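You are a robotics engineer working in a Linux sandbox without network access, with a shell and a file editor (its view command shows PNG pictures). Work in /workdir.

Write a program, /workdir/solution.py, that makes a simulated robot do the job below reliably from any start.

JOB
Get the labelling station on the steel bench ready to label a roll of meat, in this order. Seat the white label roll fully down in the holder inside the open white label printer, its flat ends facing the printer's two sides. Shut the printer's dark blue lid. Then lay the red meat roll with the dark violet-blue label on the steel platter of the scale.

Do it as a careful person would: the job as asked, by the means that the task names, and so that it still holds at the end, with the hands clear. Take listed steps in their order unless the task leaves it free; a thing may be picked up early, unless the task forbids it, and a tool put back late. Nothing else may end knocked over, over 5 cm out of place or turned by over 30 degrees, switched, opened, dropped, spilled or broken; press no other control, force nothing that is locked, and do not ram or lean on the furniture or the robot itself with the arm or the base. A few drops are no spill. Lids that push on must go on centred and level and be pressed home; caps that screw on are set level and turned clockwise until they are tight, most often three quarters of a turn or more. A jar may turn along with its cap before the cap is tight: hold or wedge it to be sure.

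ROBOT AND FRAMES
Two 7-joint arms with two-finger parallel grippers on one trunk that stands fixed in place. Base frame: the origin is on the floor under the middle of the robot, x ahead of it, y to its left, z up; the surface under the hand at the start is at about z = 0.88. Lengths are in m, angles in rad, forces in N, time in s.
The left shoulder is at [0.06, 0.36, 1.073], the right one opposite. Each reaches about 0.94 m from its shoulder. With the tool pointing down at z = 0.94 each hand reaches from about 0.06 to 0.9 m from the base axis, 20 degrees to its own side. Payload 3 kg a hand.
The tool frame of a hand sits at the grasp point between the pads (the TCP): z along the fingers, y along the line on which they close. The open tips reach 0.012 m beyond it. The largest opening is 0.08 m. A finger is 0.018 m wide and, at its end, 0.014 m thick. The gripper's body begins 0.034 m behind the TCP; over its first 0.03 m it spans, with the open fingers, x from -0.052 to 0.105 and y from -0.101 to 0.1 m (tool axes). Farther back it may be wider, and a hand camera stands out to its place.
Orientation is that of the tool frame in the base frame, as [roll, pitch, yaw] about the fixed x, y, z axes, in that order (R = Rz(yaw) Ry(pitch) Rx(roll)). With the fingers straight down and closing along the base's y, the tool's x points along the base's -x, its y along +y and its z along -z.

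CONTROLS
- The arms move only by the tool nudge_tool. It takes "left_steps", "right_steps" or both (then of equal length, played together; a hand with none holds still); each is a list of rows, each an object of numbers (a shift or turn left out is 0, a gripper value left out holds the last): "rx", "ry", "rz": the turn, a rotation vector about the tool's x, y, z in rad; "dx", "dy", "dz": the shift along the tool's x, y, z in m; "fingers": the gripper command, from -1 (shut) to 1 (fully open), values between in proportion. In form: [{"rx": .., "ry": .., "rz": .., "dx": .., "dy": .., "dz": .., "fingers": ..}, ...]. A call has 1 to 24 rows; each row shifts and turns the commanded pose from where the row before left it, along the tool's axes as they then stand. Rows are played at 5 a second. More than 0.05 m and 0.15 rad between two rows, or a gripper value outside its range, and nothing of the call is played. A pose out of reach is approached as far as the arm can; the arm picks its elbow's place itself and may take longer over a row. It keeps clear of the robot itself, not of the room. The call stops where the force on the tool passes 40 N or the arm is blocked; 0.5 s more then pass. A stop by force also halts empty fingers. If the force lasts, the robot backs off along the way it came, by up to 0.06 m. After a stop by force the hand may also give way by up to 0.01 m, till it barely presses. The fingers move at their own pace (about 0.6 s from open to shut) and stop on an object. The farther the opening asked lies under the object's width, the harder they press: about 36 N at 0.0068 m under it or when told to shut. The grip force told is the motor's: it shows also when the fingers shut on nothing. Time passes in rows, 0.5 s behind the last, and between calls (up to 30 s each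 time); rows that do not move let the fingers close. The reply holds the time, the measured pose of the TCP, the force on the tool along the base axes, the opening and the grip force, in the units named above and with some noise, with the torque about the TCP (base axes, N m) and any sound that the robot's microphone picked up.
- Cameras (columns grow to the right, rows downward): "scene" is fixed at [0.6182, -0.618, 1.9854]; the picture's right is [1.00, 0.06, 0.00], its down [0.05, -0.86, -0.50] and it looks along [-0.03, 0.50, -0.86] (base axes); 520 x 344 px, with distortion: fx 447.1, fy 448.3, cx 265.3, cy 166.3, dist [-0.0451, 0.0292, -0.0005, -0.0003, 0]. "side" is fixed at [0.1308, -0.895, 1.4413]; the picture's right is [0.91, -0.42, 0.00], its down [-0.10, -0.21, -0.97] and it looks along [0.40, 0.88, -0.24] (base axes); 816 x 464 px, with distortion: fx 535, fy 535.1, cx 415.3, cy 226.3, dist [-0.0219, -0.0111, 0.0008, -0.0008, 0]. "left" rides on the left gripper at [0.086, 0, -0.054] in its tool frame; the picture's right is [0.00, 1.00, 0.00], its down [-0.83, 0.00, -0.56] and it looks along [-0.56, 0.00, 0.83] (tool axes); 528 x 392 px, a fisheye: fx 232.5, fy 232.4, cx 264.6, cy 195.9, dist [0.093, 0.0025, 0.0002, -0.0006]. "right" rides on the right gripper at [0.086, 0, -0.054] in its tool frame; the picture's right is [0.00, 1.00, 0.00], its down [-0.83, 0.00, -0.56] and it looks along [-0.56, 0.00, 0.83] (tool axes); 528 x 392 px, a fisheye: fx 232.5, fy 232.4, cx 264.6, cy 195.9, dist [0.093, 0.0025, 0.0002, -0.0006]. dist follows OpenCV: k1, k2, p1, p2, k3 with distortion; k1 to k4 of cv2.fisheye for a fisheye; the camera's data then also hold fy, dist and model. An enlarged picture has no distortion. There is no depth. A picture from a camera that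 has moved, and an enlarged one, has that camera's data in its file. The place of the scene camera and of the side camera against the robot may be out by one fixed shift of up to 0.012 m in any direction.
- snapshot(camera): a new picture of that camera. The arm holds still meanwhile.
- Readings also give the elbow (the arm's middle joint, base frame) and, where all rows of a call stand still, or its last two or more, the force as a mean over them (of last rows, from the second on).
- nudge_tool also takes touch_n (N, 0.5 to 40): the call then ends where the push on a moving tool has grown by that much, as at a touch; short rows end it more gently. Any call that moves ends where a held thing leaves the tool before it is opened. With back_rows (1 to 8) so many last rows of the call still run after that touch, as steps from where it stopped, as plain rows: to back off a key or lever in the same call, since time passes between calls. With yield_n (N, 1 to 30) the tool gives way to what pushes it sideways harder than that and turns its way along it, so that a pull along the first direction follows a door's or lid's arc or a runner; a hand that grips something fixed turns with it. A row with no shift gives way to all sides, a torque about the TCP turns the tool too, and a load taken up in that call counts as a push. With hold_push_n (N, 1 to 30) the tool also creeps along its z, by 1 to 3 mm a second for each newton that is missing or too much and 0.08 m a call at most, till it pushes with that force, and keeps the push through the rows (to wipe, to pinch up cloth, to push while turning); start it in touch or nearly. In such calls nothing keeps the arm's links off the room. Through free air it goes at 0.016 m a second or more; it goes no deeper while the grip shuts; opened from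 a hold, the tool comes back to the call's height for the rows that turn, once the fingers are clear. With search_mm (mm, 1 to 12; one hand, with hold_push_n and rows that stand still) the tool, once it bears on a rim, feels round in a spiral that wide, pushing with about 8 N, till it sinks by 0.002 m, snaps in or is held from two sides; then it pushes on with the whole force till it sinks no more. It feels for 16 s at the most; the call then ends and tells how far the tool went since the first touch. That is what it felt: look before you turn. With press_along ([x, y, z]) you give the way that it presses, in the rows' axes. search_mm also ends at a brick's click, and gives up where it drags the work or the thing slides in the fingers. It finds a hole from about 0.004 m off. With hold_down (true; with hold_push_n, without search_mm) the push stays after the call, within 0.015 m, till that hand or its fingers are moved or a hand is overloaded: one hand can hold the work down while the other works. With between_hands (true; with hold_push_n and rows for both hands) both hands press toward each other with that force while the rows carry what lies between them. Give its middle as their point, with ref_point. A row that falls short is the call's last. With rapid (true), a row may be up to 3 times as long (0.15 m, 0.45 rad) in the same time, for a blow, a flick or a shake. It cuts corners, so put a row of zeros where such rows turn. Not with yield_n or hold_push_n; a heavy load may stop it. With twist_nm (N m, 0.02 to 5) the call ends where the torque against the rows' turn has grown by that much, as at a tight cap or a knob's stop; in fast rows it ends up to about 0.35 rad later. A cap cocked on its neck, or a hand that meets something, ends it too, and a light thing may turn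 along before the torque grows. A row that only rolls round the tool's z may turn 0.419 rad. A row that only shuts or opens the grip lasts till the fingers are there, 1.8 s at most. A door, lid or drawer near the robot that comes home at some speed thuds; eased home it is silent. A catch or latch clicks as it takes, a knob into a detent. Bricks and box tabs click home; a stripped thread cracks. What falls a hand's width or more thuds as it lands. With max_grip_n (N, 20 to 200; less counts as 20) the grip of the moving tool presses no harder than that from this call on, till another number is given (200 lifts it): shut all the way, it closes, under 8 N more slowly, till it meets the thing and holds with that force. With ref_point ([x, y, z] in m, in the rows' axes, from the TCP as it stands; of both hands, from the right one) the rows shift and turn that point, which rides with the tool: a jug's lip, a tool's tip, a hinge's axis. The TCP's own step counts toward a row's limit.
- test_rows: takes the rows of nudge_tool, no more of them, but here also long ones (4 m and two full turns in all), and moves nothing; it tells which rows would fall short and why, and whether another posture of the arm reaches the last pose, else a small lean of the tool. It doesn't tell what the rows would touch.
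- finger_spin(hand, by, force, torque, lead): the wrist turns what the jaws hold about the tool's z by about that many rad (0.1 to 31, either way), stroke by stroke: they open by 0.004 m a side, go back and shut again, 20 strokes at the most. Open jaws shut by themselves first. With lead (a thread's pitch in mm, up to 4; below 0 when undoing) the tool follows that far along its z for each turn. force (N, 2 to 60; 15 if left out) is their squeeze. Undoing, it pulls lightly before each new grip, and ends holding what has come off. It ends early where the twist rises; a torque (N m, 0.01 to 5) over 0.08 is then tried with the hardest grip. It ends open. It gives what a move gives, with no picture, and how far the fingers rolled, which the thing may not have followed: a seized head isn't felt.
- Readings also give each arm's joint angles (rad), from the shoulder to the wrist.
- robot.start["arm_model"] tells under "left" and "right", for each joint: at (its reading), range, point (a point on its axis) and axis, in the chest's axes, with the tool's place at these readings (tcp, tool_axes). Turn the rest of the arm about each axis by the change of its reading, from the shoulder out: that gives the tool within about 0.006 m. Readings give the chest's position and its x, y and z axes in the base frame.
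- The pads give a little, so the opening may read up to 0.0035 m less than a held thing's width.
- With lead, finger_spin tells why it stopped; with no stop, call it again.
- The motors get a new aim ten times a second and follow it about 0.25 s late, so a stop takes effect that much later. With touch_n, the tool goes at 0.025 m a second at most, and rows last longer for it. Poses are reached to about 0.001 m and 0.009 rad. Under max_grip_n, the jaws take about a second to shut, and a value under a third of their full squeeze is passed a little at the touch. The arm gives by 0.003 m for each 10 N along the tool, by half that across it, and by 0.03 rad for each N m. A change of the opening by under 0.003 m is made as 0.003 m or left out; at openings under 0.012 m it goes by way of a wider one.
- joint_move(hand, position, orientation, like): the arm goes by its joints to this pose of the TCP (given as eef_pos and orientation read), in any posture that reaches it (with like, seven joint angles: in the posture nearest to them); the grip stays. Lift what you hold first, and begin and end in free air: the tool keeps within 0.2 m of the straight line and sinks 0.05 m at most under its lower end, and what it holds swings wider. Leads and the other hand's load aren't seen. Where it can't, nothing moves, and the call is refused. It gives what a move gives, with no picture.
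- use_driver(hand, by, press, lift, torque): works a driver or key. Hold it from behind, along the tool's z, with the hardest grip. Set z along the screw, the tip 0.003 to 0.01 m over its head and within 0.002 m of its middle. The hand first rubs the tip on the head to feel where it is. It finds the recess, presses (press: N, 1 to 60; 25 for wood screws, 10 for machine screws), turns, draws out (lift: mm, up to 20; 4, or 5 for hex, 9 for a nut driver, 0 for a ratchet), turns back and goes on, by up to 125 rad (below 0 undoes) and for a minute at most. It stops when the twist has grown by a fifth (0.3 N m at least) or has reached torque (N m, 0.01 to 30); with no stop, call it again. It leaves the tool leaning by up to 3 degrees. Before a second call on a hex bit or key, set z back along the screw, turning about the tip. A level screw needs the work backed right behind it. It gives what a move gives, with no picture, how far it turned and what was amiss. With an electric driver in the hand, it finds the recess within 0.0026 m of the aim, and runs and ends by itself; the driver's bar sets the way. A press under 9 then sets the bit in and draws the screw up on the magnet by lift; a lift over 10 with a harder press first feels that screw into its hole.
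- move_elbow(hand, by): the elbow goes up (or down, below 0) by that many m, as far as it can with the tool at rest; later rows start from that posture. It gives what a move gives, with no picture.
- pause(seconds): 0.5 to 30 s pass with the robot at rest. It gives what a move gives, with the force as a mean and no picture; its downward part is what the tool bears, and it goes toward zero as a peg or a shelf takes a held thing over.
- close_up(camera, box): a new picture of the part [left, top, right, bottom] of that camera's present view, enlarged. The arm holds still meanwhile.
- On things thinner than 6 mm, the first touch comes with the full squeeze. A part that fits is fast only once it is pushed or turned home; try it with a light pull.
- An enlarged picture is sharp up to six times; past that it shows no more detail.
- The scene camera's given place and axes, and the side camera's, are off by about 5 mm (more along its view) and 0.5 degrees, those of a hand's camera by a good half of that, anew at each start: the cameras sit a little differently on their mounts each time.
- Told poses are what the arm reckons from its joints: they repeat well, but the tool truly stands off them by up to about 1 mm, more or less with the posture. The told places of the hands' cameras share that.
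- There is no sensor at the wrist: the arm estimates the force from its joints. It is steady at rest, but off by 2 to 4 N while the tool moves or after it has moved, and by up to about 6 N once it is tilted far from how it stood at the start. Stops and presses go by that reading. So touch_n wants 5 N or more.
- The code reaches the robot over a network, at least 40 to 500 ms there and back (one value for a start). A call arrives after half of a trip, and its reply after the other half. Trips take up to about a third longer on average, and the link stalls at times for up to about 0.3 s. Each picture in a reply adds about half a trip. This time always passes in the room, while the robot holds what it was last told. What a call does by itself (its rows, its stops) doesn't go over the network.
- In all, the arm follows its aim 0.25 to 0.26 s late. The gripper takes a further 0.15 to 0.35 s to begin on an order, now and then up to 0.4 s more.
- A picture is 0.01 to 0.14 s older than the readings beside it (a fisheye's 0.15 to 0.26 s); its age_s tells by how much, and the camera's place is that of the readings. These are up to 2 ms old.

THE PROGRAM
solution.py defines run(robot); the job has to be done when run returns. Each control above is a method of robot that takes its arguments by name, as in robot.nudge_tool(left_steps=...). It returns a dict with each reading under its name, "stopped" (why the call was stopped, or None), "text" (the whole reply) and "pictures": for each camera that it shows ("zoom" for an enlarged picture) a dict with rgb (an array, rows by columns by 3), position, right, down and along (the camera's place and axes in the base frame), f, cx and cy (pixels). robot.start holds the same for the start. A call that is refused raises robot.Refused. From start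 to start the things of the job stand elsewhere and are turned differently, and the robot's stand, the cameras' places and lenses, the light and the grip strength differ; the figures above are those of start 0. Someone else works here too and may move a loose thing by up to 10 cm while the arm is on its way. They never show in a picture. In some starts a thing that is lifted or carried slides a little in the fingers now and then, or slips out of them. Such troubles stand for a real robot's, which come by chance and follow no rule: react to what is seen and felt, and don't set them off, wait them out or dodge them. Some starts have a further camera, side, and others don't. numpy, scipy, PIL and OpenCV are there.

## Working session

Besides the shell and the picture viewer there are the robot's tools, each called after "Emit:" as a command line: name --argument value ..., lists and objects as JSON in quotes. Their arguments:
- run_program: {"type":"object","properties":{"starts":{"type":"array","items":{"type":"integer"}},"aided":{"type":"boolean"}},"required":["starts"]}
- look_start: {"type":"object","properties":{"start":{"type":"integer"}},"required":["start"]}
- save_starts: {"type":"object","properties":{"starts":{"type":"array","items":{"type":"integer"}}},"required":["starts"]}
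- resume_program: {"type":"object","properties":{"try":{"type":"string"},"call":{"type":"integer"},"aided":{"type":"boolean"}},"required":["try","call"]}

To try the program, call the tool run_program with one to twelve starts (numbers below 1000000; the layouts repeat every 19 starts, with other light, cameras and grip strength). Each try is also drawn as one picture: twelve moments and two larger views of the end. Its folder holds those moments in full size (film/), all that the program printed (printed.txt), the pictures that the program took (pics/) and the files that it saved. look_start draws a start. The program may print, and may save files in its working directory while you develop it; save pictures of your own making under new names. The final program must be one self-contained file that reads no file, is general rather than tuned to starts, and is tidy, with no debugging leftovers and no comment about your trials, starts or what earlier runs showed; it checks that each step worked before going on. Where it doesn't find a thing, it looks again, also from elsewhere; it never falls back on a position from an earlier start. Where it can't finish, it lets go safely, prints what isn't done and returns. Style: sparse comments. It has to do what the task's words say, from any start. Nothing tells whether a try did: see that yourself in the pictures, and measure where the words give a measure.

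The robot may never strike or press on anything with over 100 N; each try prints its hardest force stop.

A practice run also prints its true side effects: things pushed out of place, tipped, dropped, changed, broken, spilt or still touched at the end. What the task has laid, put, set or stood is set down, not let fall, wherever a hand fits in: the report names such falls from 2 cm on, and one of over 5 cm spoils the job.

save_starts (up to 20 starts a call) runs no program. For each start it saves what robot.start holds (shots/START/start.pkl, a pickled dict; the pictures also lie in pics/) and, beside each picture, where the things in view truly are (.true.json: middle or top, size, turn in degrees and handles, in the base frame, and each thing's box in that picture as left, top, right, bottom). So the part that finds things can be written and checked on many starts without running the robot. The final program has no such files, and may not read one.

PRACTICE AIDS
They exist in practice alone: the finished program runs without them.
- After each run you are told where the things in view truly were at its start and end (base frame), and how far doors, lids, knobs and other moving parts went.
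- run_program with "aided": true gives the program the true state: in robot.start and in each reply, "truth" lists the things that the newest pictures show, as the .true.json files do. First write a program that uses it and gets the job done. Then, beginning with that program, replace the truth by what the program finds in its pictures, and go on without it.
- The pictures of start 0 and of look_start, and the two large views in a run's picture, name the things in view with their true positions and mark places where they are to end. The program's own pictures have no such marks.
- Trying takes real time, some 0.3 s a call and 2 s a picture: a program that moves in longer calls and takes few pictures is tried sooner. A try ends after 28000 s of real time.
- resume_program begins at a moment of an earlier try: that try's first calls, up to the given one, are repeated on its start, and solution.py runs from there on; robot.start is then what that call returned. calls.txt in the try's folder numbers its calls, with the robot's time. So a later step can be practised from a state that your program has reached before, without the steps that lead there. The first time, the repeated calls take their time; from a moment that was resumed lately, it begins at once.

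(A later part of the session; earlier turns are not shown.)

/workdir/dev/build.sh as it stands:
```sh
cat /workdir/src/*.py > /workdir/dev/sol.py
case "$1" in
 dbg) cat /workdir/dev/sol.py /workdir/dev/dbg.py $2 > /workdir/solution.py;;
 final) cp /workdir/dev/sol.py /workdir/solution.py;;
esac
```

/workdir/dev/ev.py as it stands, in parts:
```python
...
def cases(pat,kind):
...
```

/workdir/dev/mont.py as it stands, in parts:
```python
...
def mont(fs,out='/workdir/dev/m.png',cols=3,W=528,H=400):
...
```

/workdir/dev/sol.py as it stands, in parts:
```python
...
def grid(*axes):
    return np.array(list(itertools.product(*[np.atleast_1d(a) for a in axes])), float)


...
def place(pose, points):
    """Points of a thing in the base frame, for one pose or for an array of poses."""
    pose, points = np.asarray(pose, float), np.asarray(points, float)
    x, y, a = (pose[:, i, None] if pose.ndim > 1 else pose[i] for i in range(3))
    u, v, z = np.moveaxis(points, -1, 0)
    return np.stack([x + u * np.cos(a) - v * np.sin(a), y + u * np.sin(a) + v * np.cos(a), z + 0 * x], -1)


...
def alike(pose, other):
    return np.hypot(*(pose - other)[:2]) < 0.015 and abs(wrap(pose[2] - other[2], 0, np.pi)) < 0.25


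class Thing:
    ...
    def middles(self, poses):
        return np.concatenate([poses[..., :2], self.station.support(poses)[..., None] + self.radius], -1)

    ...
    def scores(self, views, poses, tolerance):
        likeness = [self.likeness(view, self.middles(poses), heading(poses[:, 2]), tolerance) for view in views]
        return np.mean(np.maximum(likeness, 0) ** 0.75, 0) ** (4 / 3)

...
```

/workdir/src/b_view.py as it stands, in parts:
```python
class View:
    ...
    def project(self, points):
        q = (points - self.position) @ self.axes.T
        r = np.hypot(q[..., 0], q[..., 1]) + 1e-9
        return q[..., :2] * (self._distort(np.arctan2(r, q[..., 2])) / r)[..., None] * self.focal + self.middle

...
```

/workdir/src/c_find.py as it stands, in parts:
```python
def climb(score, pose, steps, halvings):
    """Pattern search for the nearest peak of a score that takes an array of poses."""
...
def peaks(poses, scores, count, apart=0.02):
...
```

```bash
cd /workdir && cat src/d_fit.py src/e_things.py src/f_arm.py
```

```text
def rim_edges():
    """Points round the well's mouth, with the way out of the well at each."""
    along = np.linspace(-0.85, 0.85, 12)
    points = np.vstack([grid([-1, 1], along, 1), grid(along, [-1, 1], 1)]) * (*WELL, RIM)
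    return points, np.vstack([grid([-1, 1], 0 * along, 0), grid(0 * along, [-1, 1], 0)])


def fit_well(views, pose):
    """The printer's pose and the camera's mounting error from the well's rim in several views."""
    points, outward = rim_edges()
    spread = np.r_[0.03, 0.03, 0.2, [0.002] * 3, [0.005] * 3]
    state = first = np.r_[pose, np.zeros(6)]

    def pixels(state, points):
        return np.array([view.remount(state[3:]).project(place(state[:3], points)) for view in views])

    for reach in (7, 5, 3, 2):
        offsets = np.arange(-reach, reach + 0.1, 0.25)
        here = pixels(state, points)
        tangent = unit(pixels(state, points + 1e-3 * np.cross(UP, outward)) - here)
        normal = unit(pixels(state, points + 1e-3 * outward) - here)
        normal = unit(normal - tangent * np.sum(normal * tangent, -1, keepdims=True))
        found, weight = [], []
        for view, p, n in zip(views, here, normal):
            line = p[:, None] + offsets[:, None] * n[:, None]
            inner, outer = (view.read(view.cues["light"], line + s * n[:, None]) for s in (-0.7, 0.7))
            rise = (outer - inner) * outer * (view.read(view.cues["seen"], line).min(1, keepdims=True) > 0.9)
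            found.append(p + offsets[rise.argmax(1), None] * n)
            weight.append(ramp(rise.max(1), 0.005, 0.04))
        found, weight = np.array(found), np.array(weight)

        def misses(state):
            return np.sum((pixels(state, points) - found) * normal, -1)

        state = least_squares(lambda s: np.r_[(weight * misses(s)).ravel() / 1.5, (s - first) / spread],
                              state, x_scale=spread, loss="soft_l1").x
    return state[:3], state[3:], np.mean((np.abs(misses(state)) < 1) & (weight > 0.3))


def clearest_roll(view, middles, axis):
    contrast = RollSight(view, middles, axis[None]).contrast()
    return middles[np.argmax(contrast)] if contrast.max() > 0.3 else None


def lid_angle(view, printer):
    def darkness(angle, across):
        points = on_lid(angle, grid(np.linspace(0.03, 0.24, 12), across, LID_HALF_THICK))
        return view.cue("slate", place(printer, points)).mean()

    return max(np.radians(np.arange(0, 106, 3)), key=lambda a: darkness(a, [-0.055, 0, 0.055]) - darkness(a, [-0.071, 0.071]))


class Station:
    """The bench with the printer and the scale on it."""

    def __init__(self, printer, scale):
        self.printer, self.scale = printer, scale

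    def support(self, points, margin=0.0):
        """Height of what a thing would lie on at these places."""
        printer, scale = local(self.printer, points), local(self.scale, points)
        keypad = np.minimum(0.922 + 0.364 * (scale[..., 0] + 0.276), PLATTER)
        return np.select([within(printer, (-0.04, 0.04), (-0.02, 0.02), -margin),
                          within(printer, (-0.146, 0.17), (-0.065, 0.065), margin),
                          within(scale, (-0.15, 0.145), (-0.17, 0.17), margin),
                          within(scale, (-0.276, 0), (-0.17, 0.17), margin)], [CHEEK_TOP, RIM, PLATTER, keypad], BENCH)

    def clearance(self, points):
        printer = local(self.printer, points)
        release, lid = within(printer, (-0.135, -0.1), (-0.1, -0.065), 0.005), within(printer, (0.09, 0.19), (-0.07, 0.07))
        return np.min(points[:, 2] - np.select([lid, release], [1.28, 1.02], self.support(points, 0.005)))


def alike(pose, other):
    return np.hypot(*(pose - other)[:2]) < 0.015 and abs(wrap(pose[2] - other[2], 0, np.pi)) < 0.25


class Thing:
    """Something round that lies on its side. A style of grip is (half turn, tilt about its axis, pitch)."""

    def __init__(self, station):
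        self.station = station

    def middles(self, poses):
        return np.concatenate([poses[..., :2], self.station.support(poses)[..., None] + self.radius], -1)

    def grip(self, pose, style):
        flip, tilt, pitch = style
        axes = Rot.from_rotvec(tilt * heading(pose[2])).as_matrix() @ down(pose[2] + self.turn + flip, pitch)
        return self.middles(pose) - (self.depth + 0.02 * pitch) * axes[:, 2], axes

    def clutter(self, views, pose, margin):
        """The share of the ground at and round this pose that isn't bare."""
        points = place(pose, grid(np.linspace(-1, 1, 30) * (self.half + margin), np.linspace(-1, 1, 30) * (self.radius + margin), 0))
        points[:, 2] = self.station.support(pose)
        return 1 - np.max([view.cue("bare", points) for view in views], 0).mean()

    def scores(self, views, poses, tolerance):
        likeness = [self.likeness(view, self.middles(poses), heading(poses[:, 2]), tolerance) for view in views]
        return np.mean(np.maximum(likeness, 0) ** 0.75, 0) ** (4 / 3)

    def locate(self, views, expected=None):
        """The thing's pose, anywhere on the station or within a hand's breadth of the expected one."""
        poses = grid(np.arange(0.18, 1.0, 0.012), np.arange(-0.55, 0.65, 0.012), np.arange(0, np.pi, np.pi / 12))
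        if expected is not None:
            poses = poses[np.hypot(*(poses - expected)[:, :2].T) < 0.13]
        rough = np.concatenate([self.scores(views, part, 0.004) for part in np.array_split(poses, len(poses) // 3000 + 1)])
        found = []
        for pose in peaks(poses, rough, 10) + ([] if expected is None else [expected]):
            pose, _ = climb(lambda p: self.scores(views, p, 0.003), pose, (0.004, 0.004, 0.1), 2)
            pose, score = climb(lambda p: self.scores(views, p, 0.0015), pose, (0.002, 0.002, 0.04), 3)
            found.append((score * (1.3 if expected is not None and alike(pose, expected) else 1), pose))
        score, pose = max(found, key=lambda peak: peak[0])
        return pose if score > self.enough * (1 if expected is None else 1.3) else None


class LabelRoll(Thing):
    name, radius, half, enough = "label roll", ROLL_RADIUS, ROLL_HALF, 0.3
    turn, depth, squeeze, carry_height = np.pi / 2, 0.028, 200, CRUISE
    styles = grid([0, np.pi], [0, -0.25, 0.25, -0.5, 0.5], 0)

    def likeness(self, view, middles, axes, tolerance):
        return RollSight(view, middles, axes).likeness(tolerance) * np.where(middles[:, 2] > BENCH + 0.05, 0.8, 1)


class MeatRoll(Thing):
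    name, radius, half, enough = "meat roll", MEAT_RADIUS, MEAT_HALF, 0.35
    turn, depth, squeeze, carry_height = 0.0, 0.003, 30, 1.052
    styles = grid([0, np.pi], [0, -0.15, 0.15, -0.3, 0.3], [0, 0.12])
    sight = MeatSight()

    def likeness(self, view, middles, axes, tolerance):
        return self.sight.likeness(view, middles, axes)


class Arm:
    """One arm and its camera. A pose of the hand is (position, axes)."""

    OUTLINE = np.vstack([grid([-0.035, 0, 0.035], np.linspace(-0.101, 0.101, 9), -0.034),
                         grid([-0.052, 0.06, 0.085, 0.105], [-0.04, 0, 0.04], -0.034),
                         grid([-0.009, 0.009], [-0.054, 0.054], 0.012)])

    def __init__(self, robot, hand, side):
        self.robot, self.hand, self.side, self.reply = robot, hand, side, robot.start
        self.shoulder = np.array([0.06, 0.36 * side, 1.073])
        self.mount_error = np.zeros(6)
        self.stopped, self.clicked = None, False

    @property
    def pose(self):
        return np.array(self.reply[f"{self.hand}_eef_pos"]), Rot.from_euler("xyz", self.reply[f"{self.hand}_orientation"]).as_matrix()

    @property
    def width(self):
        return self.reply[f"{self.hand}_width"]

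    def view(self, reply):
        return View(reply["pictures"][self.hand], self.pose, self.width).remount(self.mount_error)

    def settle(self, seconds=0.5):
        self.reply = self.robot.pause(seconds=seconds)

    def look(self):
        self.settle()
        return self.view(self.robot.snapshot(camera=self.hand))

    def easy_yaw(self, position):
        x, y, _ = position - self.shoulder
        return np.arctan2(y, x) - self.side * np.pi / 4

    def yaw_and_lean(self, position, axes):
        """The yaw is taken round the middle of the wrist's range, so that no path turns through its stop."""
        lean = unit(np.cross(-UP, axes[:, 2])) * np.arccos(np.clip(-axes[2, 2], -1, 1))
        x, y, _ = Rot.from_rotvec(-lean).apply(-axes[:, 0])
        return np.r_[wrap(np.arctan2(y, x), self.easy_yaw(position)), lean]

    def strain(self, position, axes):
        """A cost that grows as the elbow gets folded or stretched and the wrist twisted."""
        wrist = position - 0.207 * axes[:, 2] - self.shoulder
        span = np.hypot(wrist @ axes[:, 2], np.linalg.norm(wrist @ axes[:, :2]) - 0.088)
        twist = self.yaw_and_lean(position, axes)[0] - self.easy_yaw(position)
        return 30 * max(0, 0.235 - span, span - 0.675) + 0.1 * twist ** 2

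    def rows(self, poses, step, turn):
        rows = []
        position, axes = self.pose
        start = np.r_[position, self.yaw_and_lean(position, axes)]
        for pose in poses:
            goal = np.r_[pose[0], self.yaw_and_lean(*pose)]
            way = goal - start
            count = int(max(np.linalg.norm(way[:3]) / step, (abs(way[3]) + np.linalg.norm(way[4:])) / turn)) + 1
            for state in np.linspace(start, goal, count + 1)[1:]:
                turned = Rot.from_rotvec(state[4:]).as_matrix() @ down(state[3])
                values = np.r_[(state[:3] - position) @ axes, Rot.from_matrix(axes.T @ turned).as_rotvec()]
                rows.append(dict(zip(("dx", "dy", "dz", "rx", "ry", "rz"), values.tolist())))
                position, axes = state[:3], turned
            start = goal
        return rows

    def play(self, rows, **limits):
        for first in range(0, len(rows), 24):
            self.reply = self.robot.nudge_tool(**{f"{self.hand}_steps": rows[first:first + 24]}, **limits)
            self.stopped = self.reply["stopped"]
            self.clicked |= "click" in str(self.reply.get("heard"))
            if self.stopped:
                break

    def go(self, *poses, step=0.045, **limits):
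        """True if the hand got to the last pose."""
        self.play(self.rows(poses, step, 0.14), **limits)
        return not self.stopped and np.linalg.norm(self.pose[0] - poses[-1][0]) < 0.008

    def can(self, *poses):
        return "every row is in reach" in self.robot.test_rows(**{f"{self.hand}_steps": self.rows(poses, 0.4, 1.0)})

    def rise(self, height=CRUISE):
        position, axes = self.pose
        if position[2] < height - 0.03:
            self.go((at_height(position, height), axes), step=0.03)

    def travel(self, position, axes):
        """Move the empty hand by a way that is above the things on the bench."""
        self.rise()
        arrived = self.go((at_height(position, max(position[2], CRUISE)), axes), (np.array(position), axes))
        if self.stopped:
            raise Failure(f"the {self.hand} arm was stopped: {self.stopped}")
        return arrived

    def park(self):
        spot = np.array([0.36, 0.58 * self.side, 1.3])
        if np.linalg.norm(self.pose[0] - spot) > 0.05:
            self.travel(spot, down(0))

    def open(self, width=0.08):
        if self.width < width - 0.002:
            self.play([{"fingers": width / 0.04 - 1}, {}, {}])

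    def close(self, squeeze=200):
        self.play([{"fingers": -1}, {}, {}, {}, {}], max_grip_n=squeeze)

    def holds(self):
        self.settle()
        return 0.045 < self.width < 0.071

    def feel_down(self, position, axes, force):
        """Lower the hand toward a pose until it bears on something; True if it does."""
        for _ in range(4):
            before = self.pose[0][2]
            self.go((position - 0.012 * UP, axes), step=0.004, touch_n=force)
            after = self.pose[0][2]
            if not self.stopped or after < position[2] + 0.005 or after > before - 0.003:
                break
        return bool(self.stopped)
```

```bash
cd /workdir && cat src/g_job.py; cat dev/ev.py dev/common.py dev/dbg.py dev/fault.py dev/plan.py
```

```text
class Job:
    LOOKOUTS = {"left": (0.4, 0.22, 0.04), "right": (-0.17, 0.0, 0.17)}

    def __init__(self, robot):
        self.robot = robot
        self.left, self.right = Arm(robot, "left", 1), Arm(robot, "right", -1)
        self.station = None
        self.load = None
        self.bench_views = []

    def other(self, arm):
        return self.left if arm is self.right else self.right

    def use(self, arm):
        self.other(arm).park()
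        return arm

    def on_printer(self, u, v, z, turn=0.0):
        return place(self.station.printer, (u, v, z)), down(self.station.printer[2] + turn)

    def find_station(self):
        start = self.robot.start
        views = [arm.view(start) for arm in (self.left, self.right)]
        views += [View(picture) for camera, picture in start["pictures"].items() if camera not in ("left", "right")]
        for x, z in ((0.34, 1.28), (0.45, 1.33), (0.36, 1.15)):
            for arm, y in ((self.left, 0.28), (self.right, -0.15)):
                arm.travel((x, y, z), down(0))
                views.append(arm.look())
            printer, scale = PRINTER.find(views), SCALE.find(views)
            if printer is not None and scale is not None:
                self.station = Station(printer, scale)
                return
        raise Failure("the printer and the scale were not both found")

    def measure_printer(self):
        arm = self.use(self.right)
        for attempt in range(3):
            views = []
            for u, v, z, turn in ((-0.04, -0.01, 1.13, np.pi / 2), (-0.08, 0.04, 1.15, -0.8), (0, 0, 1.17, 0), (0, 0, 1.08, 0)):
                arm.travel(*self.on_printer(u, v, z + 0.02 * attempt, turn))
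                views.append(arm.look())
            pose = PRINTER.find(views)
            if pose is not None:
                self.station.printer, mount_error, agreement = fit_well(views, pose)
                if agreement > 0.7:
                    arm.mount_error = mount_error
                    return
        raise Failure("the printer's well could not be measured")

    def search(self, arm, thing, attempt):
        """Look the bench over from several places, and from others if that doesn't show the thing."""
        rounds = [(arm, 0.34, 1.22), (arm, 0.42, 1.14), (self.other(arm), 0.34, 1.22), (arm, 0.46, 1.32)]
        for looker, x, z in rounds[attempt % 2:]:
            self.use(looker).open()
            self.bench_views = []
            for y in self.LOOKOUTS[looker.hand]:
                looker.travel((x, y, z), down(0))
                self.bench_views.append(looker.look())
            pose = thing.locate(self.bench_views)
            if pose is not None:
                return pose
        raise Failure(f"the {thing.name} was not found")

    def choose_grip(self, wanted, thing, pose):
        """The arm and the style for taking the thing; the other arm only where the wanted one can't."""
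        options = []
        for arm, style in itertools.product((wanted, self.other(wanted)), thing.styles):
            position, axes = thing.grip(pose, style)
            crowding = max(0, 0.003 - self.station.clearance(position + Arm.OUTLINE @ axes.T))
            cost = arm.strain(position, axes) + abs(style[1]) + 3 * style[2] + 200 * crowding
            if crowding < 0.02:
                options.append((cost + 1.5 * (arm is not wanted), arm, style))
        for _, arm, style in sorted(options, key=lambda option: option[0])[:16]:
            position, axes = thing.grip(pose, style)
            if self.use(arm).can((position - 0.14 * axes[:, 2], axes), (position, axes), (at_height(position, CRUISE), axes)):
                return arm, style
        raise Failure(f"the {thing.name} is out of reach")

    def approach(self, wanted, thing, pose):
        """Bring a hand close over the thing, following it if it has been moved. None if it is lost."""
        for _ in range(3):
            arm, style = self.choose_grip(wanted, thing, pose)
            for move, back in ((arm.travel, 0.14), (lambda *goal: arm.go(goal, step=0.03), 0.058)):
                position, axes = thing.grip(pose, style)
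                move(position - back * axes[:, 2], axes)
                expected, pose = pose, thing.locate([arm.look()], pose)
                if pose is None:
                    return None
                pose[2] = wrap(pose[2], expected[2], np.pi)
                if not alike(pose, expected):
                    break
            else:
                return arm, style, pose
        return None

    def pick(self, wanted, thing, pose):
        """True once the wanted arm has lifted the thing. The other arm lays it within that one's reach."""
        plan = self.approach(wanted, thing, pose)
        if plan is None:
            return False
        arm, style, pose = plan
        position, axes = thing.grip(pose, style)
        arm.go((position - 0.058 * axes[:, 2], axes), step=0.02)
        if not arm.go((position, axes), touch_n=10):
            return False
        arm.close(thing.squeeze)
        if not arm.holds():
            arm.open()
            return False
        self.load = arm, thing, style[2], pose
        if not self.carry(at_height(position, max(position[2] + 0.03, thing.carry_height)), axes):
            return False
        if arm is wanted:
            return True
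        spots = grid(np.arange(0.3, 0.43, 0.03), np.arange(-0.05, 0.25, 0.03), pose[2])
        spots = spots[self.station.support(spots, 0.1) == BENCH]
        self.lay(spots, [10 * thing.clutter(self.bench_views, spot, 0.04) + 2 * np.hypot(*(spot - pose)[:2])
                         + min(wanted.strain(*thing.grip(spot, (flip, 0, 0))) for flip in (0, np.pi)) for spot in spots])
        return False

    def still_held(self):
        arm, thing = self.load[:2]
        if not arm.holds():
            print(f"the {thing.name} slipped out of the fingers")
            self.load = None
            arm.settle(2)
        return self.load is not None

    def carry(self, position, axes):
        """False if the load slipped out on the way."""
        arm, thing = self.load[:2]
        for _ in range(3):
            arrived = arm.go((position, axes), step=0.025)
            if not self.still_held():
                return False
            if arrived:
                return True
        raise Failure(f"the {thing.name} could not be carried to its place")

    def lay(self, spots, costs):
        """Set the load down on the best spot in reach and let go. False if it slipped out first."""
        arm, thing, pitch, _ = self.load
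        grips = [(cost + 0.3 * abs(tilt), thing.grip(spot, (flip, tilt, pitch)))
                 for spot, cost in zip(spots, costs) for flip, tilt in grid([0, np.pi], [0, -0.2, 0.2])]
        for _, (position, axes) in sorted(grips, key=lambda grip: grip[0] + arm.strain(*grip[1]))[:20]:
            over = at_height(position, max(arm.pose[0][2], position[2] + 0.03))
            if arm.can((over, axes), (position - 0.012 * UP, axes)):
                break
        else:
            raise Failure(f"no place for the {thing.name} is in reach")
        if not (self.carry(over, axes) and self.carry(position + 0.03 * UP, axes)):
            return False
        supported = arm.feel_down(position, axes, 7)
        if not self.still_held():
            return False
        if not supported:
            raise Failure(f"nothing was felt under the {thing.name}")
        arm.open()
        self.load = None
        arm.go((position - 0.06 * axes[:, 2], axes), step=0.015)
        return True

    def roll_is_seated(self):
        arm = self.use(self.right)
        arm.rise()
        arm.open()
        middles = grid(np.arange(-0.008, 0.009, 0.002), np.arange(-0.004, 0.005, 0.001), np.arange(0.946, 0.99, 0.002))
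        for u, z in ((0, CRUISE), (0.02, 1.16)):
            arm.travel(*self.on_printer(u, 0, z))
            middle = clearest_roll(arm.look(), place(self.station.printer, middles), arm.pose[1][:, 1])
            if middle is not None and middle[2] < SEAT + 0.01:
                return True
        return False

    def insert_roll(self):
        """Lower the held roll between the holder's cheeks, shifting it a little where it catches."""
        arm, roll, _, origin = self.load
        for u, v in ((0, 0), (0, 0.003), (0, -0.003), (0.004, 0), (-0.004, 0)):
            if not (self.carry(at_height(arm.pose[0], CRUISE), arm.pose[1]) and self.carry(*self.on_printer(0, 0, CRUISE))):
                return
            view, (position, axes) = arm.look(), arm.pose
            offsets = grid(np.arange(-0.025, 0.025, 0.001), [-0.001, 0, 0.001], np.arange(0.012, 0.058, 0.001))
            middle = clearest_roll(view, position + offsets @ axes.T, axes[:, 1])
            offset = (0, 0, roll.depth) if middle is None else (middle - position) @ axes * (1, 0, 1)
            seat, axes = self.on_printer(u, v, SEAT)
            seat -= axes @ offset
            for height, limits in ((0.094, {}), (0.058, {"touch_n": 12}), (0.056, {})):
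                if not arm.go((seat + height * UP, axes), step=0.01, **limits):
                    break
            else:
                arm.feel_down(seat, axes, 12)
            if not self.still_held():
                return
            if arm.pose[0][2] < seat[2] + 0.008:
                arm.open(0.068)
                self.load = None
                arm.go((at_height(seat, CRUISE), axes), touch_n=15)
                return
        if self.carry(*self.on_printer(0, 0, CRUISE)):
            self.lay([origin], [0])
        self.measure_printer()

    def seat_roll(self):
        self.measure_printer()
        roll = LabelRoll(self.station)
        for attempt in range(TRIES):
            if self.pick(self.right, roll, self.search(self.right, roll, attempt)):
                self.insert_roll()
                if self.roll_is_seated():
                    return
        raise Failure("the label roll could not be seated")

    def behind_lid(self, degrees, gap=0.0):
        """The hand's pose with its shut fingertips on the lid's top face, leaning where the lid is steep."""
        lean = np.radians(np.interp(degrees, [70, 105], [0, 28]))
        radius = np.interp(degrees, [45, 85, 105], [0.23, 0.242, 0.258])
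        angle = np.radians(degrees)
        out = max(LID_HALF_THICK, 0.004 + (TAB_END - radius) * np.tan(max(0, angle + lean - np.pi / 2)))
        axes = down(self.station.printer[2], -lean)
        return place(self.station.printer, on_lid(angle, (radius, 0, out + gap))) - axes @ (0.009, 0, 0.012), axes

    def swing_lid(self, degrees):
        """Get the fingertips behind the lid and lead it down along its arc."""
        arm = self.right
        position, axes = self.behind_lid(degrees, 0.014)
        way = [self.on_printer(-0.02, 0, 1.2)] if arm.pose[0][2] < 1.2 else []
        if not arm.go(*way, (self.on_printer(0.04, 0, 1.305)[0], axes), (at_height(position, 1.305), axes)):
            raise Failure("the hand could not get over the lid")
        if arm.go((position, axes), touch_n=10):
            arm.go(*[self.behind_lid(a) for a in np.arange(degrees, 6, -6)], self.behind_lid(4), step=0.02)

    def shut_lid(self):
        arm = self.use(self.right)
        degrees = np.degrees(LID_OPEN)
        for attempt, force in enumerate((22, 27, 30, 30)):
            arm.close()
            arm.clicked = False
            if degrees > 25:
                self.swing_lid(min(degrees + 25, np.degrees(LID_OPEN)))
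            else:
                arm.go(self.on_printer(-0.12, 0, 1.15))
                arm.go(self.on_printer(-0.12, 0, 1.045), step=0.015)
            if arm.pose[0][2] < 1.07:
                arm.go(self.on_printer(-0.12, 0, 1.012), step=0.002, touch_n=force)
            pressed_home = arm.pose[0][2] < 1.03
            arm.rise(1.32)
            arm.open()
            arm.travel(*self.on_printer(-0.12, 0, 1.3))
            degrees = np.degrees(lid_angle(arm.look(), self.station.printer))
            if pressed_home and degrees < 25 and (arm.clicked or attempt > 1):
                return
        raise Failure("the lid did not latch")

    def look_at_platter(self):
        arm = self.use(self.left)
        x, y, _ = self.station.scale
        arm.open()
        arm.travel((min(x - 0.14, 0.64), y + 0.03, 1.2), down(0))
        return arm.look()

    def meat_is_weighed(self, meat):
        """True if the meat roll lies wholly on the platter and stays there."""
        first = meat.locate([self.look_at_platter()])
        self.left.settle(2)
        pose = meat.locate([self.left.look()])
        if first is None or pose is None or np.hypot(*(pose - first)[:2]) > 0.005:
            return False
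        ends = local(self.station.scale, place(pose, grid([-MEAT_HALF, MEAT_HALF], [-0.02, 0.02], 0)))
        return bool(np.all(np.abs(ends[:, :2]) < PLATTER_HALF))

    def lay_meat(self):
        meat = MeatRoll(self.station)
        view = self.look_at_platter()
        scale = SCALE.find([view])
        if scale is not None:
            self.station.scale = scale
        spots = place(self.station.scale, grid(np.linspace(-0.085, 0.085, 11), np.linspace(-0.04, 0.04, 5), self.station.scale[2] + np.pi / 2))
        costs = [3 * np.hypot(*(spot - self.station.scale)[:2]) + 20 * meat.clutter([view], spot, 0.0) for spot in spots]
        for attempt in range(TRIES):
            if self.pick(self.left, meat, self.search(self.left, meat, attempt)):
                self.lay(spots, costs)
                if self.meat_is_weighed(meat):
                    return
        raise Failure("the meat roll could not be laid on the platter")

    def withdraw(self):
        """Put back what is held and take the hands away."""
        try:
            if self.load:
                arm, _, _, origin = self.load
                if self.carry(at_height(arm.pose[0], CRUISE), arm.pose[1]):
                    self.lay([origin], [0])
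            for arm in (self.left, self.right):
                arm.rise(1.3)
        except (Failure, self.robot.Refused) as error:
            print(f"could not withdraw: {error}")


def run(robot):
    job = Job(robot)
    steps = {"seat the label roll": job.seat_roll, "shut the lid": job.shut_lid, "lay the meat roll on the scale": job.lay_meat}
    left_to_do = list(steps)
    try:
        job.find_station()
        for name, step in steps.items():
            step()
            left_to_do.remove(name)
        print("all done")
    except (Failure, robot.Refused) as error:
        print(f"{error}; not done: {', '.join(left_to_do)}")
        job.withdraw()
"""Offline evaluation over logged runs: groups of search views and single hover views."""
import sys,time,re; sys.path.insert(0,'/workdir/dev')
from common import *; from sol import *; import sol as S
KEY={'roll':'label roll','meat':'one-pound ground sirloin roll'}
def layout(n): return int(n.split('start')[1])%19
def cases(pat,kind):
    for n,log in logs(pat):
        T=dict(load(layout(n))[1]); tp=tposes(T); st=Station(tp['printer'],tp['scale']); group=[]; aided='truth' in log[0][1]; lifted=False
        thing=(LabelRoll if kind=='roll' else MeatRoll)(st); hand='right' if kind=='roll' else 'left'
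        for tag,r in log[1:]:
            for t in r.get('truth') or []: T[t['name']]=t
            k=list(r['pictures'])[0]
            if k not in('left','right'): continue
            P=np.array(r[k+'_eef_pos']); t=T[KEY[kind]]; c=np.array(t['centre']); pose=np.r_[c[:2],np.radians(t['yaw'])]
            if lifted or c[2]<0.9 or (kind=='roll' and abs(c[2]-0.955)<0.01): continue
            if (abs(P[0]-0.34)<0.004 and abs(P[2]-1.22)<0.004) or (abs(P[0]-0.42)<0.004 and abs(P[2]-1.14)<0.004):
                group.append(mkview(S,r,k))
                if len(group)==3:
                    if k==hand: yield n,tag,thing,group,pose,None
                    group=[]
            elif r[k+'_width']>0.075 and np.hypot(*(P-c)[:2])<0.075 and 0.05<P[2]-c[2]<0.18:
                yield n,tag,thing,[mkview(S,r,k)],pose,pose+[0.004,-0.004,0.05]
                if not aided and P[2]-c[2]<0.1: lifted=True
            elif kind=='meat' and c[2]>1 and k=='left' and abs(P[2]-1.2)<0.004 and tag!=log[-1][0]:
                yield n,tag,thing,[mkview(S,r,k)],pose,None
def judge(n,tag,thing,V,pose,exp):
    poses=grid(np.arange(0.18,1.0,0.012),np.arange(-0.55,0.65,0.012),np.arange(0,np.pi,np.pi/12))
    if exp is not None: poses=poses[np.hypot(*(poses-exp)[:,:2].T)<0.13]
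    rough=np.concatenate([thing.scores(V,p,0.004) for p in np.array_split(poses,len(poses)//3000+1)]); F=[]
    for p in peaks(poses,rough,10)+([] if exp is None else [exp]):
        p,_=climb(lambda q:thing.scores(V,q,0.003),p,(0.004,0.004,0.1),2); F.append(climb(lambda q:thing.scores(V,q,0.0015),p,(0.002,0.002,0.04),3))
    good=max([f for f in F if alike(f[0],pose)],key=lambda f:f[1],default=(pose*np.nan,0)); bad=max([f for f in F if not alike(f[0],pose)],key=lambda f:f[1],default=(pose,0))
    d=local(pose,good[0]*(1,1,0))*1e3
    return good[1],bad[1],d[0],d[1],np.degrees(wrap(good[0][2]-pose[2],0,np.pi)),np.hypot(*(bad[0]-pose)[:2])
if __name__=='__main__':
    R={}; t0=time.time()
    for pat in sys.argv[2:]:
      for c in cases(pat,sys.argv[1]):
        j=judge(*c); k='hover' if c[5] is not None else 'wide%d'%len(c[3]); R.setdefault(k,[]).append(j)
        if j[0]<0.5 or j[1]>0.75*j[0] or max(map(abs,j[2:5]))>6: print(c[0],c[1],k,'true %.2f false %.2f err %.0f %.0f %.0f (false at %.2f)'%j)
    for k,a in R.items():
        a=np.array(a); print(k,len(a),'true min/med %.2f %.2f false med/max %.2f %.2f'%(a[:,0].min(),np.median(a[:,0]),np.median(a[:,1]),a[:,1].max()),'err mean',np.nanmean(a[:,2:5],0).round(1),'sd',np.nanstd(a[:,2:5],0).round(1))
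    print('%.0fs'%(time.time()-t0))
import pickle, json, glob, os, numpy as np, cv2
def load(s):
    d=pickle.load(open(f'/workdir/shots/{s}/start.pkl','rb'))
    T={}
    for f in glob.glob(f'/workdir/shots/{s}/pics/*.true.json'):
        for t in json.load(open(f))['things']: T[t['name']]=t
    return d,T
def logs(pat):
    for f in sorted(glob.glob(f'/workdir/runs/{pat}/log.pkl')):
        yield f.split('/')[-2], pickle.load(open(f,'rb'))
def mkview(S,r,k):
    p=r['pictures'][k]
    if k in('left','right'):
        return S.View(p,(np.array(r[k+'_eef_pos']),S.Rot.from_euler('xyz',r[k+'_orientation']).as_matrix()),r[k+'_width'])
    return S.View(p)
def tposes(T):
    o={}
    if 'printer lid' in T:
        piv=T['printer lid']['pivot']; a=np.radians(-20); o['printer']=np.array([piv[0]-0.103*np.cos(a),piv[1]-0.103*np.sin(a),a])
    if 'scale platter' in T: t=T['scale platter']; o['scale']=np.array([*t['top'][:2],np.radians(t['yaw']+90)])
    for n,k in (('meat','one-pound ground sirloin roll'),('roll','label roll')):
        if k in T: t=T[k]; o[n]=np.array([*t['centre'][:2],np.radians(t['yaw'])])
    return o
def err(p,t,per=2*np.pi):
    if p is None: return 'NONE'
    return '%5.1f %5.1f %5.1f'%((p[0]-t[0])*1e3,(p[1]-t[1])*1e3,np.degrees((p[2]-t[2]+per/2)%per-per/2))


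# ---- development harness ----
import pickle as _pickle
_T = {}
_QUIET = False
_LOG = []
class _Spy:
    def __init__(s, robot):
        s.r = robot; s.start = robot.start; s.Refused = robot.Refused; s.last = robot.start; s.n = 0; s.note(robot.start); _LOG.append(("start", robot.start))
    def note(s, r):
        for t in r.get("truth") or []: _T[t["name"]] = t
    def __getattr__(s, name):
        def call(**kw):
            r = getattr(s.r, name)(**kw); s.note(r); s.n += 1
            if name == "snapshot": _LOG.append((s.n, {**s.last, **r}))
            elif name == "test_rows":
                if "every row is in reach" not in r: print(s.n, "cannot", r["text"][:150].replace("\n", " "))
            else:
                s.last = r; h = "left" if "left_steps" in kw else "right"
                if r["stopped"] and not ("changed by as much" in r["stopped"] and _QUIET): print(s.n, "stop", "touch" if "changed by as much" in r["stopped"] else r["stopped"][:160], np.round(r[h + "_eef_pos"], 3))
                if r.get("heard") and not (_QUIET and r["heard"] == "click"): print(s.n, "heard", r["heard"])
                for k in r:
                    if "out of reach" in k: print(s.n, k, str(r[k])[:80])
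            return r
        return call
def _wrap(cls, key):
    old = cls.locate
    def new(self, views, expected=None):
        p = old(self, views, expected); t = _T.get(key)
        if p is None: print(" ", cls.name[:4], len(views), "NONE", t and (t["centre"], t["yaw"], t["tilt"]))
        else:
            sc = self.scores(views, p[None], .0015)[0]
            e = np.r_[(p[:2] - t["centre"][:2]) * 1e3, np.degrees(wrap(p[2] - np.radians(t["yaw"]), 0, np.pi))] if t else None
            if (e is not None and np.abs(e).max() > 7) or sc < 0.5 or (expected is not None and not alike(p, expected)): print(" ", cls.name[:4], len(views), np.round(p, 3), "%.2f" % sc, "" if e is None else np.round(e))
        return p
    cls.locate = new
_wrap(LabelRoll, "label roll"); _wrap(MeatRoll, "one-pound ground sirloin roll")
_fit = fit_well
def fit_well(views, pose):
    p, m, q = _fit(views, pose); t = _T.get("label bay")
    (q > 0.95) or print("well", np.round(local((*t["top"][:2], np.radians(-20)), p * (1, 1, 0))[:2] * 1e3, 1) if t else np.round(p, 4), "%.1f %.2f" % (np.degrees(p[2]) + 20, q))
    return p, m, q
_cg = Job.choose_grip
def _choose(self, wanted, thing, pose):
    arm, style = _cg(self, wanted, thing, pose)
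    if arm is not wanted or style[1] or style[2]: print("grip", arm.hand, np.round(style, 2))
    return arm, style
Job.choose_grip = _choose
_run = run
def run(robot):
    try: _run(_Spy(robot))
    finally: _pickle.dump(_LOG, open("log.pkl", "wb"))
_QUIET = True
_ROLLX = [0.401,0.299,0.301,0.439,0.424,0.434,0.359,0.42,0.399,0.316,0.518,0.379,0.395,0.291,0.337,0.434,0.276,0.35,0.44]
_ROLLY = [-0.099,-0.142,-0.014,0.074,0,0.072,-0.037,0.047,0.253,0.002,0.031,0.001,0.054,0.043,0.11,0.003,0.122,-0.058,0.066]
_F = {}
_carry = Job.carry
def _drop(self, position, axes):
    arm, thing = self.load[:2]; k = thing.name[:4]
    if np.linalg.norm(position - arm.pose[0]) > 0.08:
        _F["n" + k] = _F.get("n" + k, 0) + 1
        if k in _F and _F[k][0] == _F["n" + k]:
            rows = arm.rows([(position, axes)], 0.025, 0.14); i = int(_F[k][1] * len(rows))
            rows = rows[:i + 1] + [{}] * (i + 1 - len(rows)); rows[max(0, i - 1)] = {**rows[max(0, i - 1)], "fingers": 1}
            arm.play(rows + [{}, {}]); arm.close(); print("FAULT drop", k, np.round(arm.pose[0], 3))
            self.robot.pause(seconds=1.5); self.robot.snapshot(camera="scene"); t = _T["label roll" if k == "labe" else "one-pound ground sirloin roll"]; print("  ->", t["centre"], t["yaw"], t["tilt"])
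    return _carry(self, position, axes)
Job.carry = _drop
_search = Job.search
def _s(self, arm, thing, attempt):
    p = _search(self, arm, thing, attempt)
    if attempt == 0 and "move" in _F: p = p + _F["move"]; print("FAULT move")
    return p
Job.search = _s
_mp = Job.measure_printer
def _m(self):
    _mp(self)
    if "well" in _F: self.station.printer = place(self.station.printer, (*_F.pop("well"), self.station.printer[2])); print("FAULT well")
Job.measure_printer = _m
_strain = Arm.strain
_cg2 = Job.choose_grip
def _c(self, wanted, thing, pose):
    if _F.get("relay" + thing.name[:4]):
        arm, style = _cg2(self, self.other(wanted), thing, pose); _F["relay" + thing.name[:4]] = 0; print("FAULT relay"); return arm, style
    return _cg2(self, wanted, thing, pose)
Job.choose_grip = _c
_run2 = run
def run(robot):
    c = [t for t in robot.start["truth"] if t["name"] == "label roll"][0]["centre"]
    _F.update(_PLAN.get(int(np.argmin(np.hypot(np.array(_ROLLX) - c[0], np.array(_ROLLY) - c[1]))), {}))
    _run2(robot)
_PLAN = {1: dict(labe=(1, 1.0), meat=(1, 1.0)), 2: dict(labe=(2, 0.45), meat=(2, 0.3)), 4: dict(labe=(2, 0.8), move=(0.05, -0.06, 0.4)),
         6: dict(labe=(2, 1.0), relaymeat=1), 10: dict(well=(0.0, 0.005), meat=(2, 0.55)), 7: dict(relaylabe=1, well=(0.009, 0))}
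```

```bash
cd /workdir && grep -n "MEAT = \|MEAT_\|class MeatRoll" runs/011_start39/solution.py | head -20; sed -n '/^def meat_likeness/,/^$/p' runs/011_start39/solution.py; sed -n '/^class MeatRoll/,/^class Arm/p' runs/011_start39/solution.py; cat dev/mont.py
```

```text
23:MEAT_RADIUS, MEAT_HALF = 0.031, 0.083
452:class MeatRoll(Thing, Pattern):
453:    name, radius, half = "meat roll", MEAT_RADIUS, MEAT_HALF
461:        Pattern.__init__(self, "violet", (0, 0), [BENCH + MEAT_RADIUS, PLATTER + MEAT_RADIUS], [
473:        bulge = np.sqrt(np.maximum(MEAT_RADIUS ** 2 - points[:, 1] ** 2, 0)) * points[:, 2]
871:        ends = local(self.station.scale, place(pose, grid([-MEAT_HALF, MEAT_HALF], [-0.02, 0.02], 0)))
class MeatRoll(Thing, Pattern):
    name, radius, half = "meat roll", MEAT_RADIUS, MEAT_HALF
    turn, depth, squeeze, carry_height = 0.0, 0.003, 30, 1.06
    styles = grid([0, np.pi], [0, -0.15, 0.15, -0.3, 0.3], [0, 0.12])

    def __init__(self, station):
        self.station = station
        beside = grid(np.linspace(-0.055, 0.055, 9), [-0.038, -0.034, 0.034, 0.038], 0)
        beyond = grid([-0.095, 0.095], [-0.012, 0, 0.012], 0)
        Pattern.__init__(self, "violet", (0, 0), [BENCH + MEAT_RADIUS, PLATTER + MEAT_RADIUS], [
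            ("violet", 1, grid(np.linspace(-0.028, 0.021, 8), np.linspace(-0.028, 0.028, 9), 1)),
            ("red", 1, grid([-0.058, -0.052, 0.035, 0.042, 0.05, 0.058], np.linspace(-0.026, 0.026, 7), 0.95)),
            ("red", -1, np.vstack([beside, beyond])),
            ("red", -1, grid([-0.045, -0.039, -0.01, 0.021, 0.027], [-0.015, 0, 0.015], 1)),
            ("violet", -1, beside),
        ], enough=0.3)

    def points(self, view, poses, points):
        """Its points are (along the axis, across the line of sight, share of the bulge toward the camera)."""
        middles, axis = self.middles(poses), heading(poses[:, 2])
        across = unit(np.cross(axis, view.position - middles))
        bulge = np.sqrt(np.maximum(MEAT_RADIUS ** 2 - points[:, 1] ** 2, 0)) * points[:, 2]
        return middles[:, None] + np.column_stack([points[:, :2], bulge]) @ np.stack([axis, across, np.cross(across, axis)], 1)

    def locate(self, views, expected=None):
        return self.find(views)


def alike(pose, other):
    return np.hypot(*(pose - other)[:2]) < 0.015 and abs(wrap(pose[2] - other[2], 0, np.pi)) < 0.25


class Arm:
import cv2,sys,glob,numpy as np
def mont(fs,out='/workdir/dev/m.png',cols=3,W=528,H=400):
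    ims=[]
    for f in fs:
        im=cv2.imread(f) if isinstance(f,str) else f
        k=min(W/im.shape[1],H/im.shape[0])
        if abs(k-1)>0.03: im=cv2.resize(im,None,fx=k,fy=k,interpolation=cv2.INTER_AREA if k<1 else cv2.INTER_CUBIC)
        c=np.zeros((H,W,3),np.uint8); im=im[:H,:W]; c[:im.shape[0],:im.shape[1]]=im
        if isinstance(f,str): cv2.putText(c,f.split('/')[-1][:-4],(3,16),0,0.5,(0,0,255),1)
        ims.append(c)
    while len(ims)%cols: ims.append(ims[0]*0)
    cv2.imwrite(out,np.vstack([np.hstack(ims[i:i+cols]) for i in range(0,len(ims),cols)]))
if __name__=='__main__':
    fs=[f for f in sorted(glob.glob(sys.argv[1]+'/pics/*.png')) if '000_' not in f]
    if len(sys.argv)>2: fs=fs[int(sys.argv[2]):int(sys.argv[3])]
    mont(fs)
```

```bash
cd /workdir && sh dev/build.sh && time python3 dev/ev.py meat '011*' '009*' '010*' 2>&1 | tail -70
```

```text
011_start39 136 hover true 0.64 false 0.59 err -1 -1 0 (false at 0.15)
011_start39 173 hover true 0.80 false 0.62 err 0 -2 -1 (false at 0.07)
011_start39 207 hover true 0.80 false 0.63 err 1 -2 -1 (false at 0.07)
011_start40 120 wide3 true 0.76 false 0.52 err -2 7 -0 (false at 0.03)
011_start40 127 hover true 0.71 false 0.58 err -0 2 0 (false at 0.13)
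011_start44 87 hover true 0.64 false 0.53 err -1 6 1 (false at 0.13)
011_start44 120 hover true 0.51 false 0.54 err 1 5 -3 (false at 0.12)
011_start44 139 wide1 true 0.88 false 0.68 err -3 -2 -0 (false at 0.03)
011_start45 124 hover true 0.64 false 0.53 err 4 -2 -1 (false at 0.13)
011_start48 106 wide3 true 0.81 false 0.54 err 7 -4 -1 (false at 0.02)
011_start48 113 hover true 0.66 false 0.58 err 2 -1 1 (false at 0.11)
009_start28 81 wide3 true 0.84 false 0.60 err 6 1 -0 (false at 0.02)
009_start35 90 hover true 0.61 false 0.57 err 8 -5 -0 (false at 0.11)
009_start35 108 wide1 true 0.91 false 0.61 err 3 8 -1 (false at 0.02)
010_start106 81 wide3 true 0.83 false 0.36 err 3 7 -0 (false at 0.22)
010_start106 85 hover true 0.79 false 0.53 err 6 -3 -1 (false at 0.02)
010_start106 88 hover true 0.69 false 0.50 err 6 -2 -1 (false at 0.12)
010_start107 88 hover true 0.72 false 0.59 err 0 -5 -1 (false at 0.12)
010_start108 90 hover true 0.68 false 0.55 err 1 -2 0 (false at 0.08)
010_start109 88 hover true 0.53 false 0.61 err 6 3 -1 (false at 0.11)
010_start112 81 wide3 true 0.78 false 0.51 err 8 4 -1 (false at 0.02)
010_start112 85 hover true 0.78 false 0.45 err 7 1 -1 (false at 0.02)
010_start112 88 hover true 0.70 false 0.53 err 7 1 -1 (false at 0.16)
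wide3 24 true min/med 0.63 0.79 false med/max 0.50 0.60 err mean [1.9 1.4 0.4] sd [2.9 3.1 1.1]
hover 40 true min/med 0.51 0.76 false med/max 0.53 0.64 err mean [ 2.5 -0.7 -0.1] sd [2.5 3.  0.9]
wide1 7 true min/med 0.88 0.89 false med/max 0.61 0.68 err mean [ 2.   1.8 -0.2] sd [2.6 3.7 0.5]
86s
real	1m26.157s
user	2m48.216s
sys	0m2.521s
```

```bash
cd /workdir && cat > dev/t13.py <<'EOF'
import sys; sys.path.insert(0,'/workdir/dev')
from ev import *
from mont import mont
import pickle
C=[]
for pat in ['011*','009*','010*']:
    C+=list(cases(pat,'meat'))
ims=[]
for c in C:
    n,tag,thing,V,pose,exp=c
    if (n,tag) in [('011_start39',136),('011_start39',173),('011_start39',207),('011_start44',120),('010_start109',88),('011_start44',87)]:
        poses=grid(np.arange(0.18,1.0,0.012),np.arange(-0.55,0.65,0.012),np.arange(0,np.pi,np.pi/12))
        poses=poses[np.hypot(*(poses-exp)[:,:2].T)<0.13]
        rough=thing.scores(V,poses,0.004); F=[climb(lambda q:thing.scores(V,q,0.003),p,(0.004,0.004,0.1),3) for p in peaks(poses,rough,10)]
        bad=max([f for f in F if not alike(f[0],pose)],key=lambda f:f[1])[0]
        im=V[0].rgb[:,:,::-1].copy()
        for p,col in ((pose,(0,255,0)),(bad,(0,0,255))):
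            pts=place(p,grid([-0.08,0.08],0,thing.middles(p)[2])); q=np.int32(V[0].project(pts)); cv2.line(im,tuple(q[0]),tuple(q[1]),col,1)
        ims.append(im)
mont(ims)
EOF
python3 dev/t13.py
```

```text
(no output)
```

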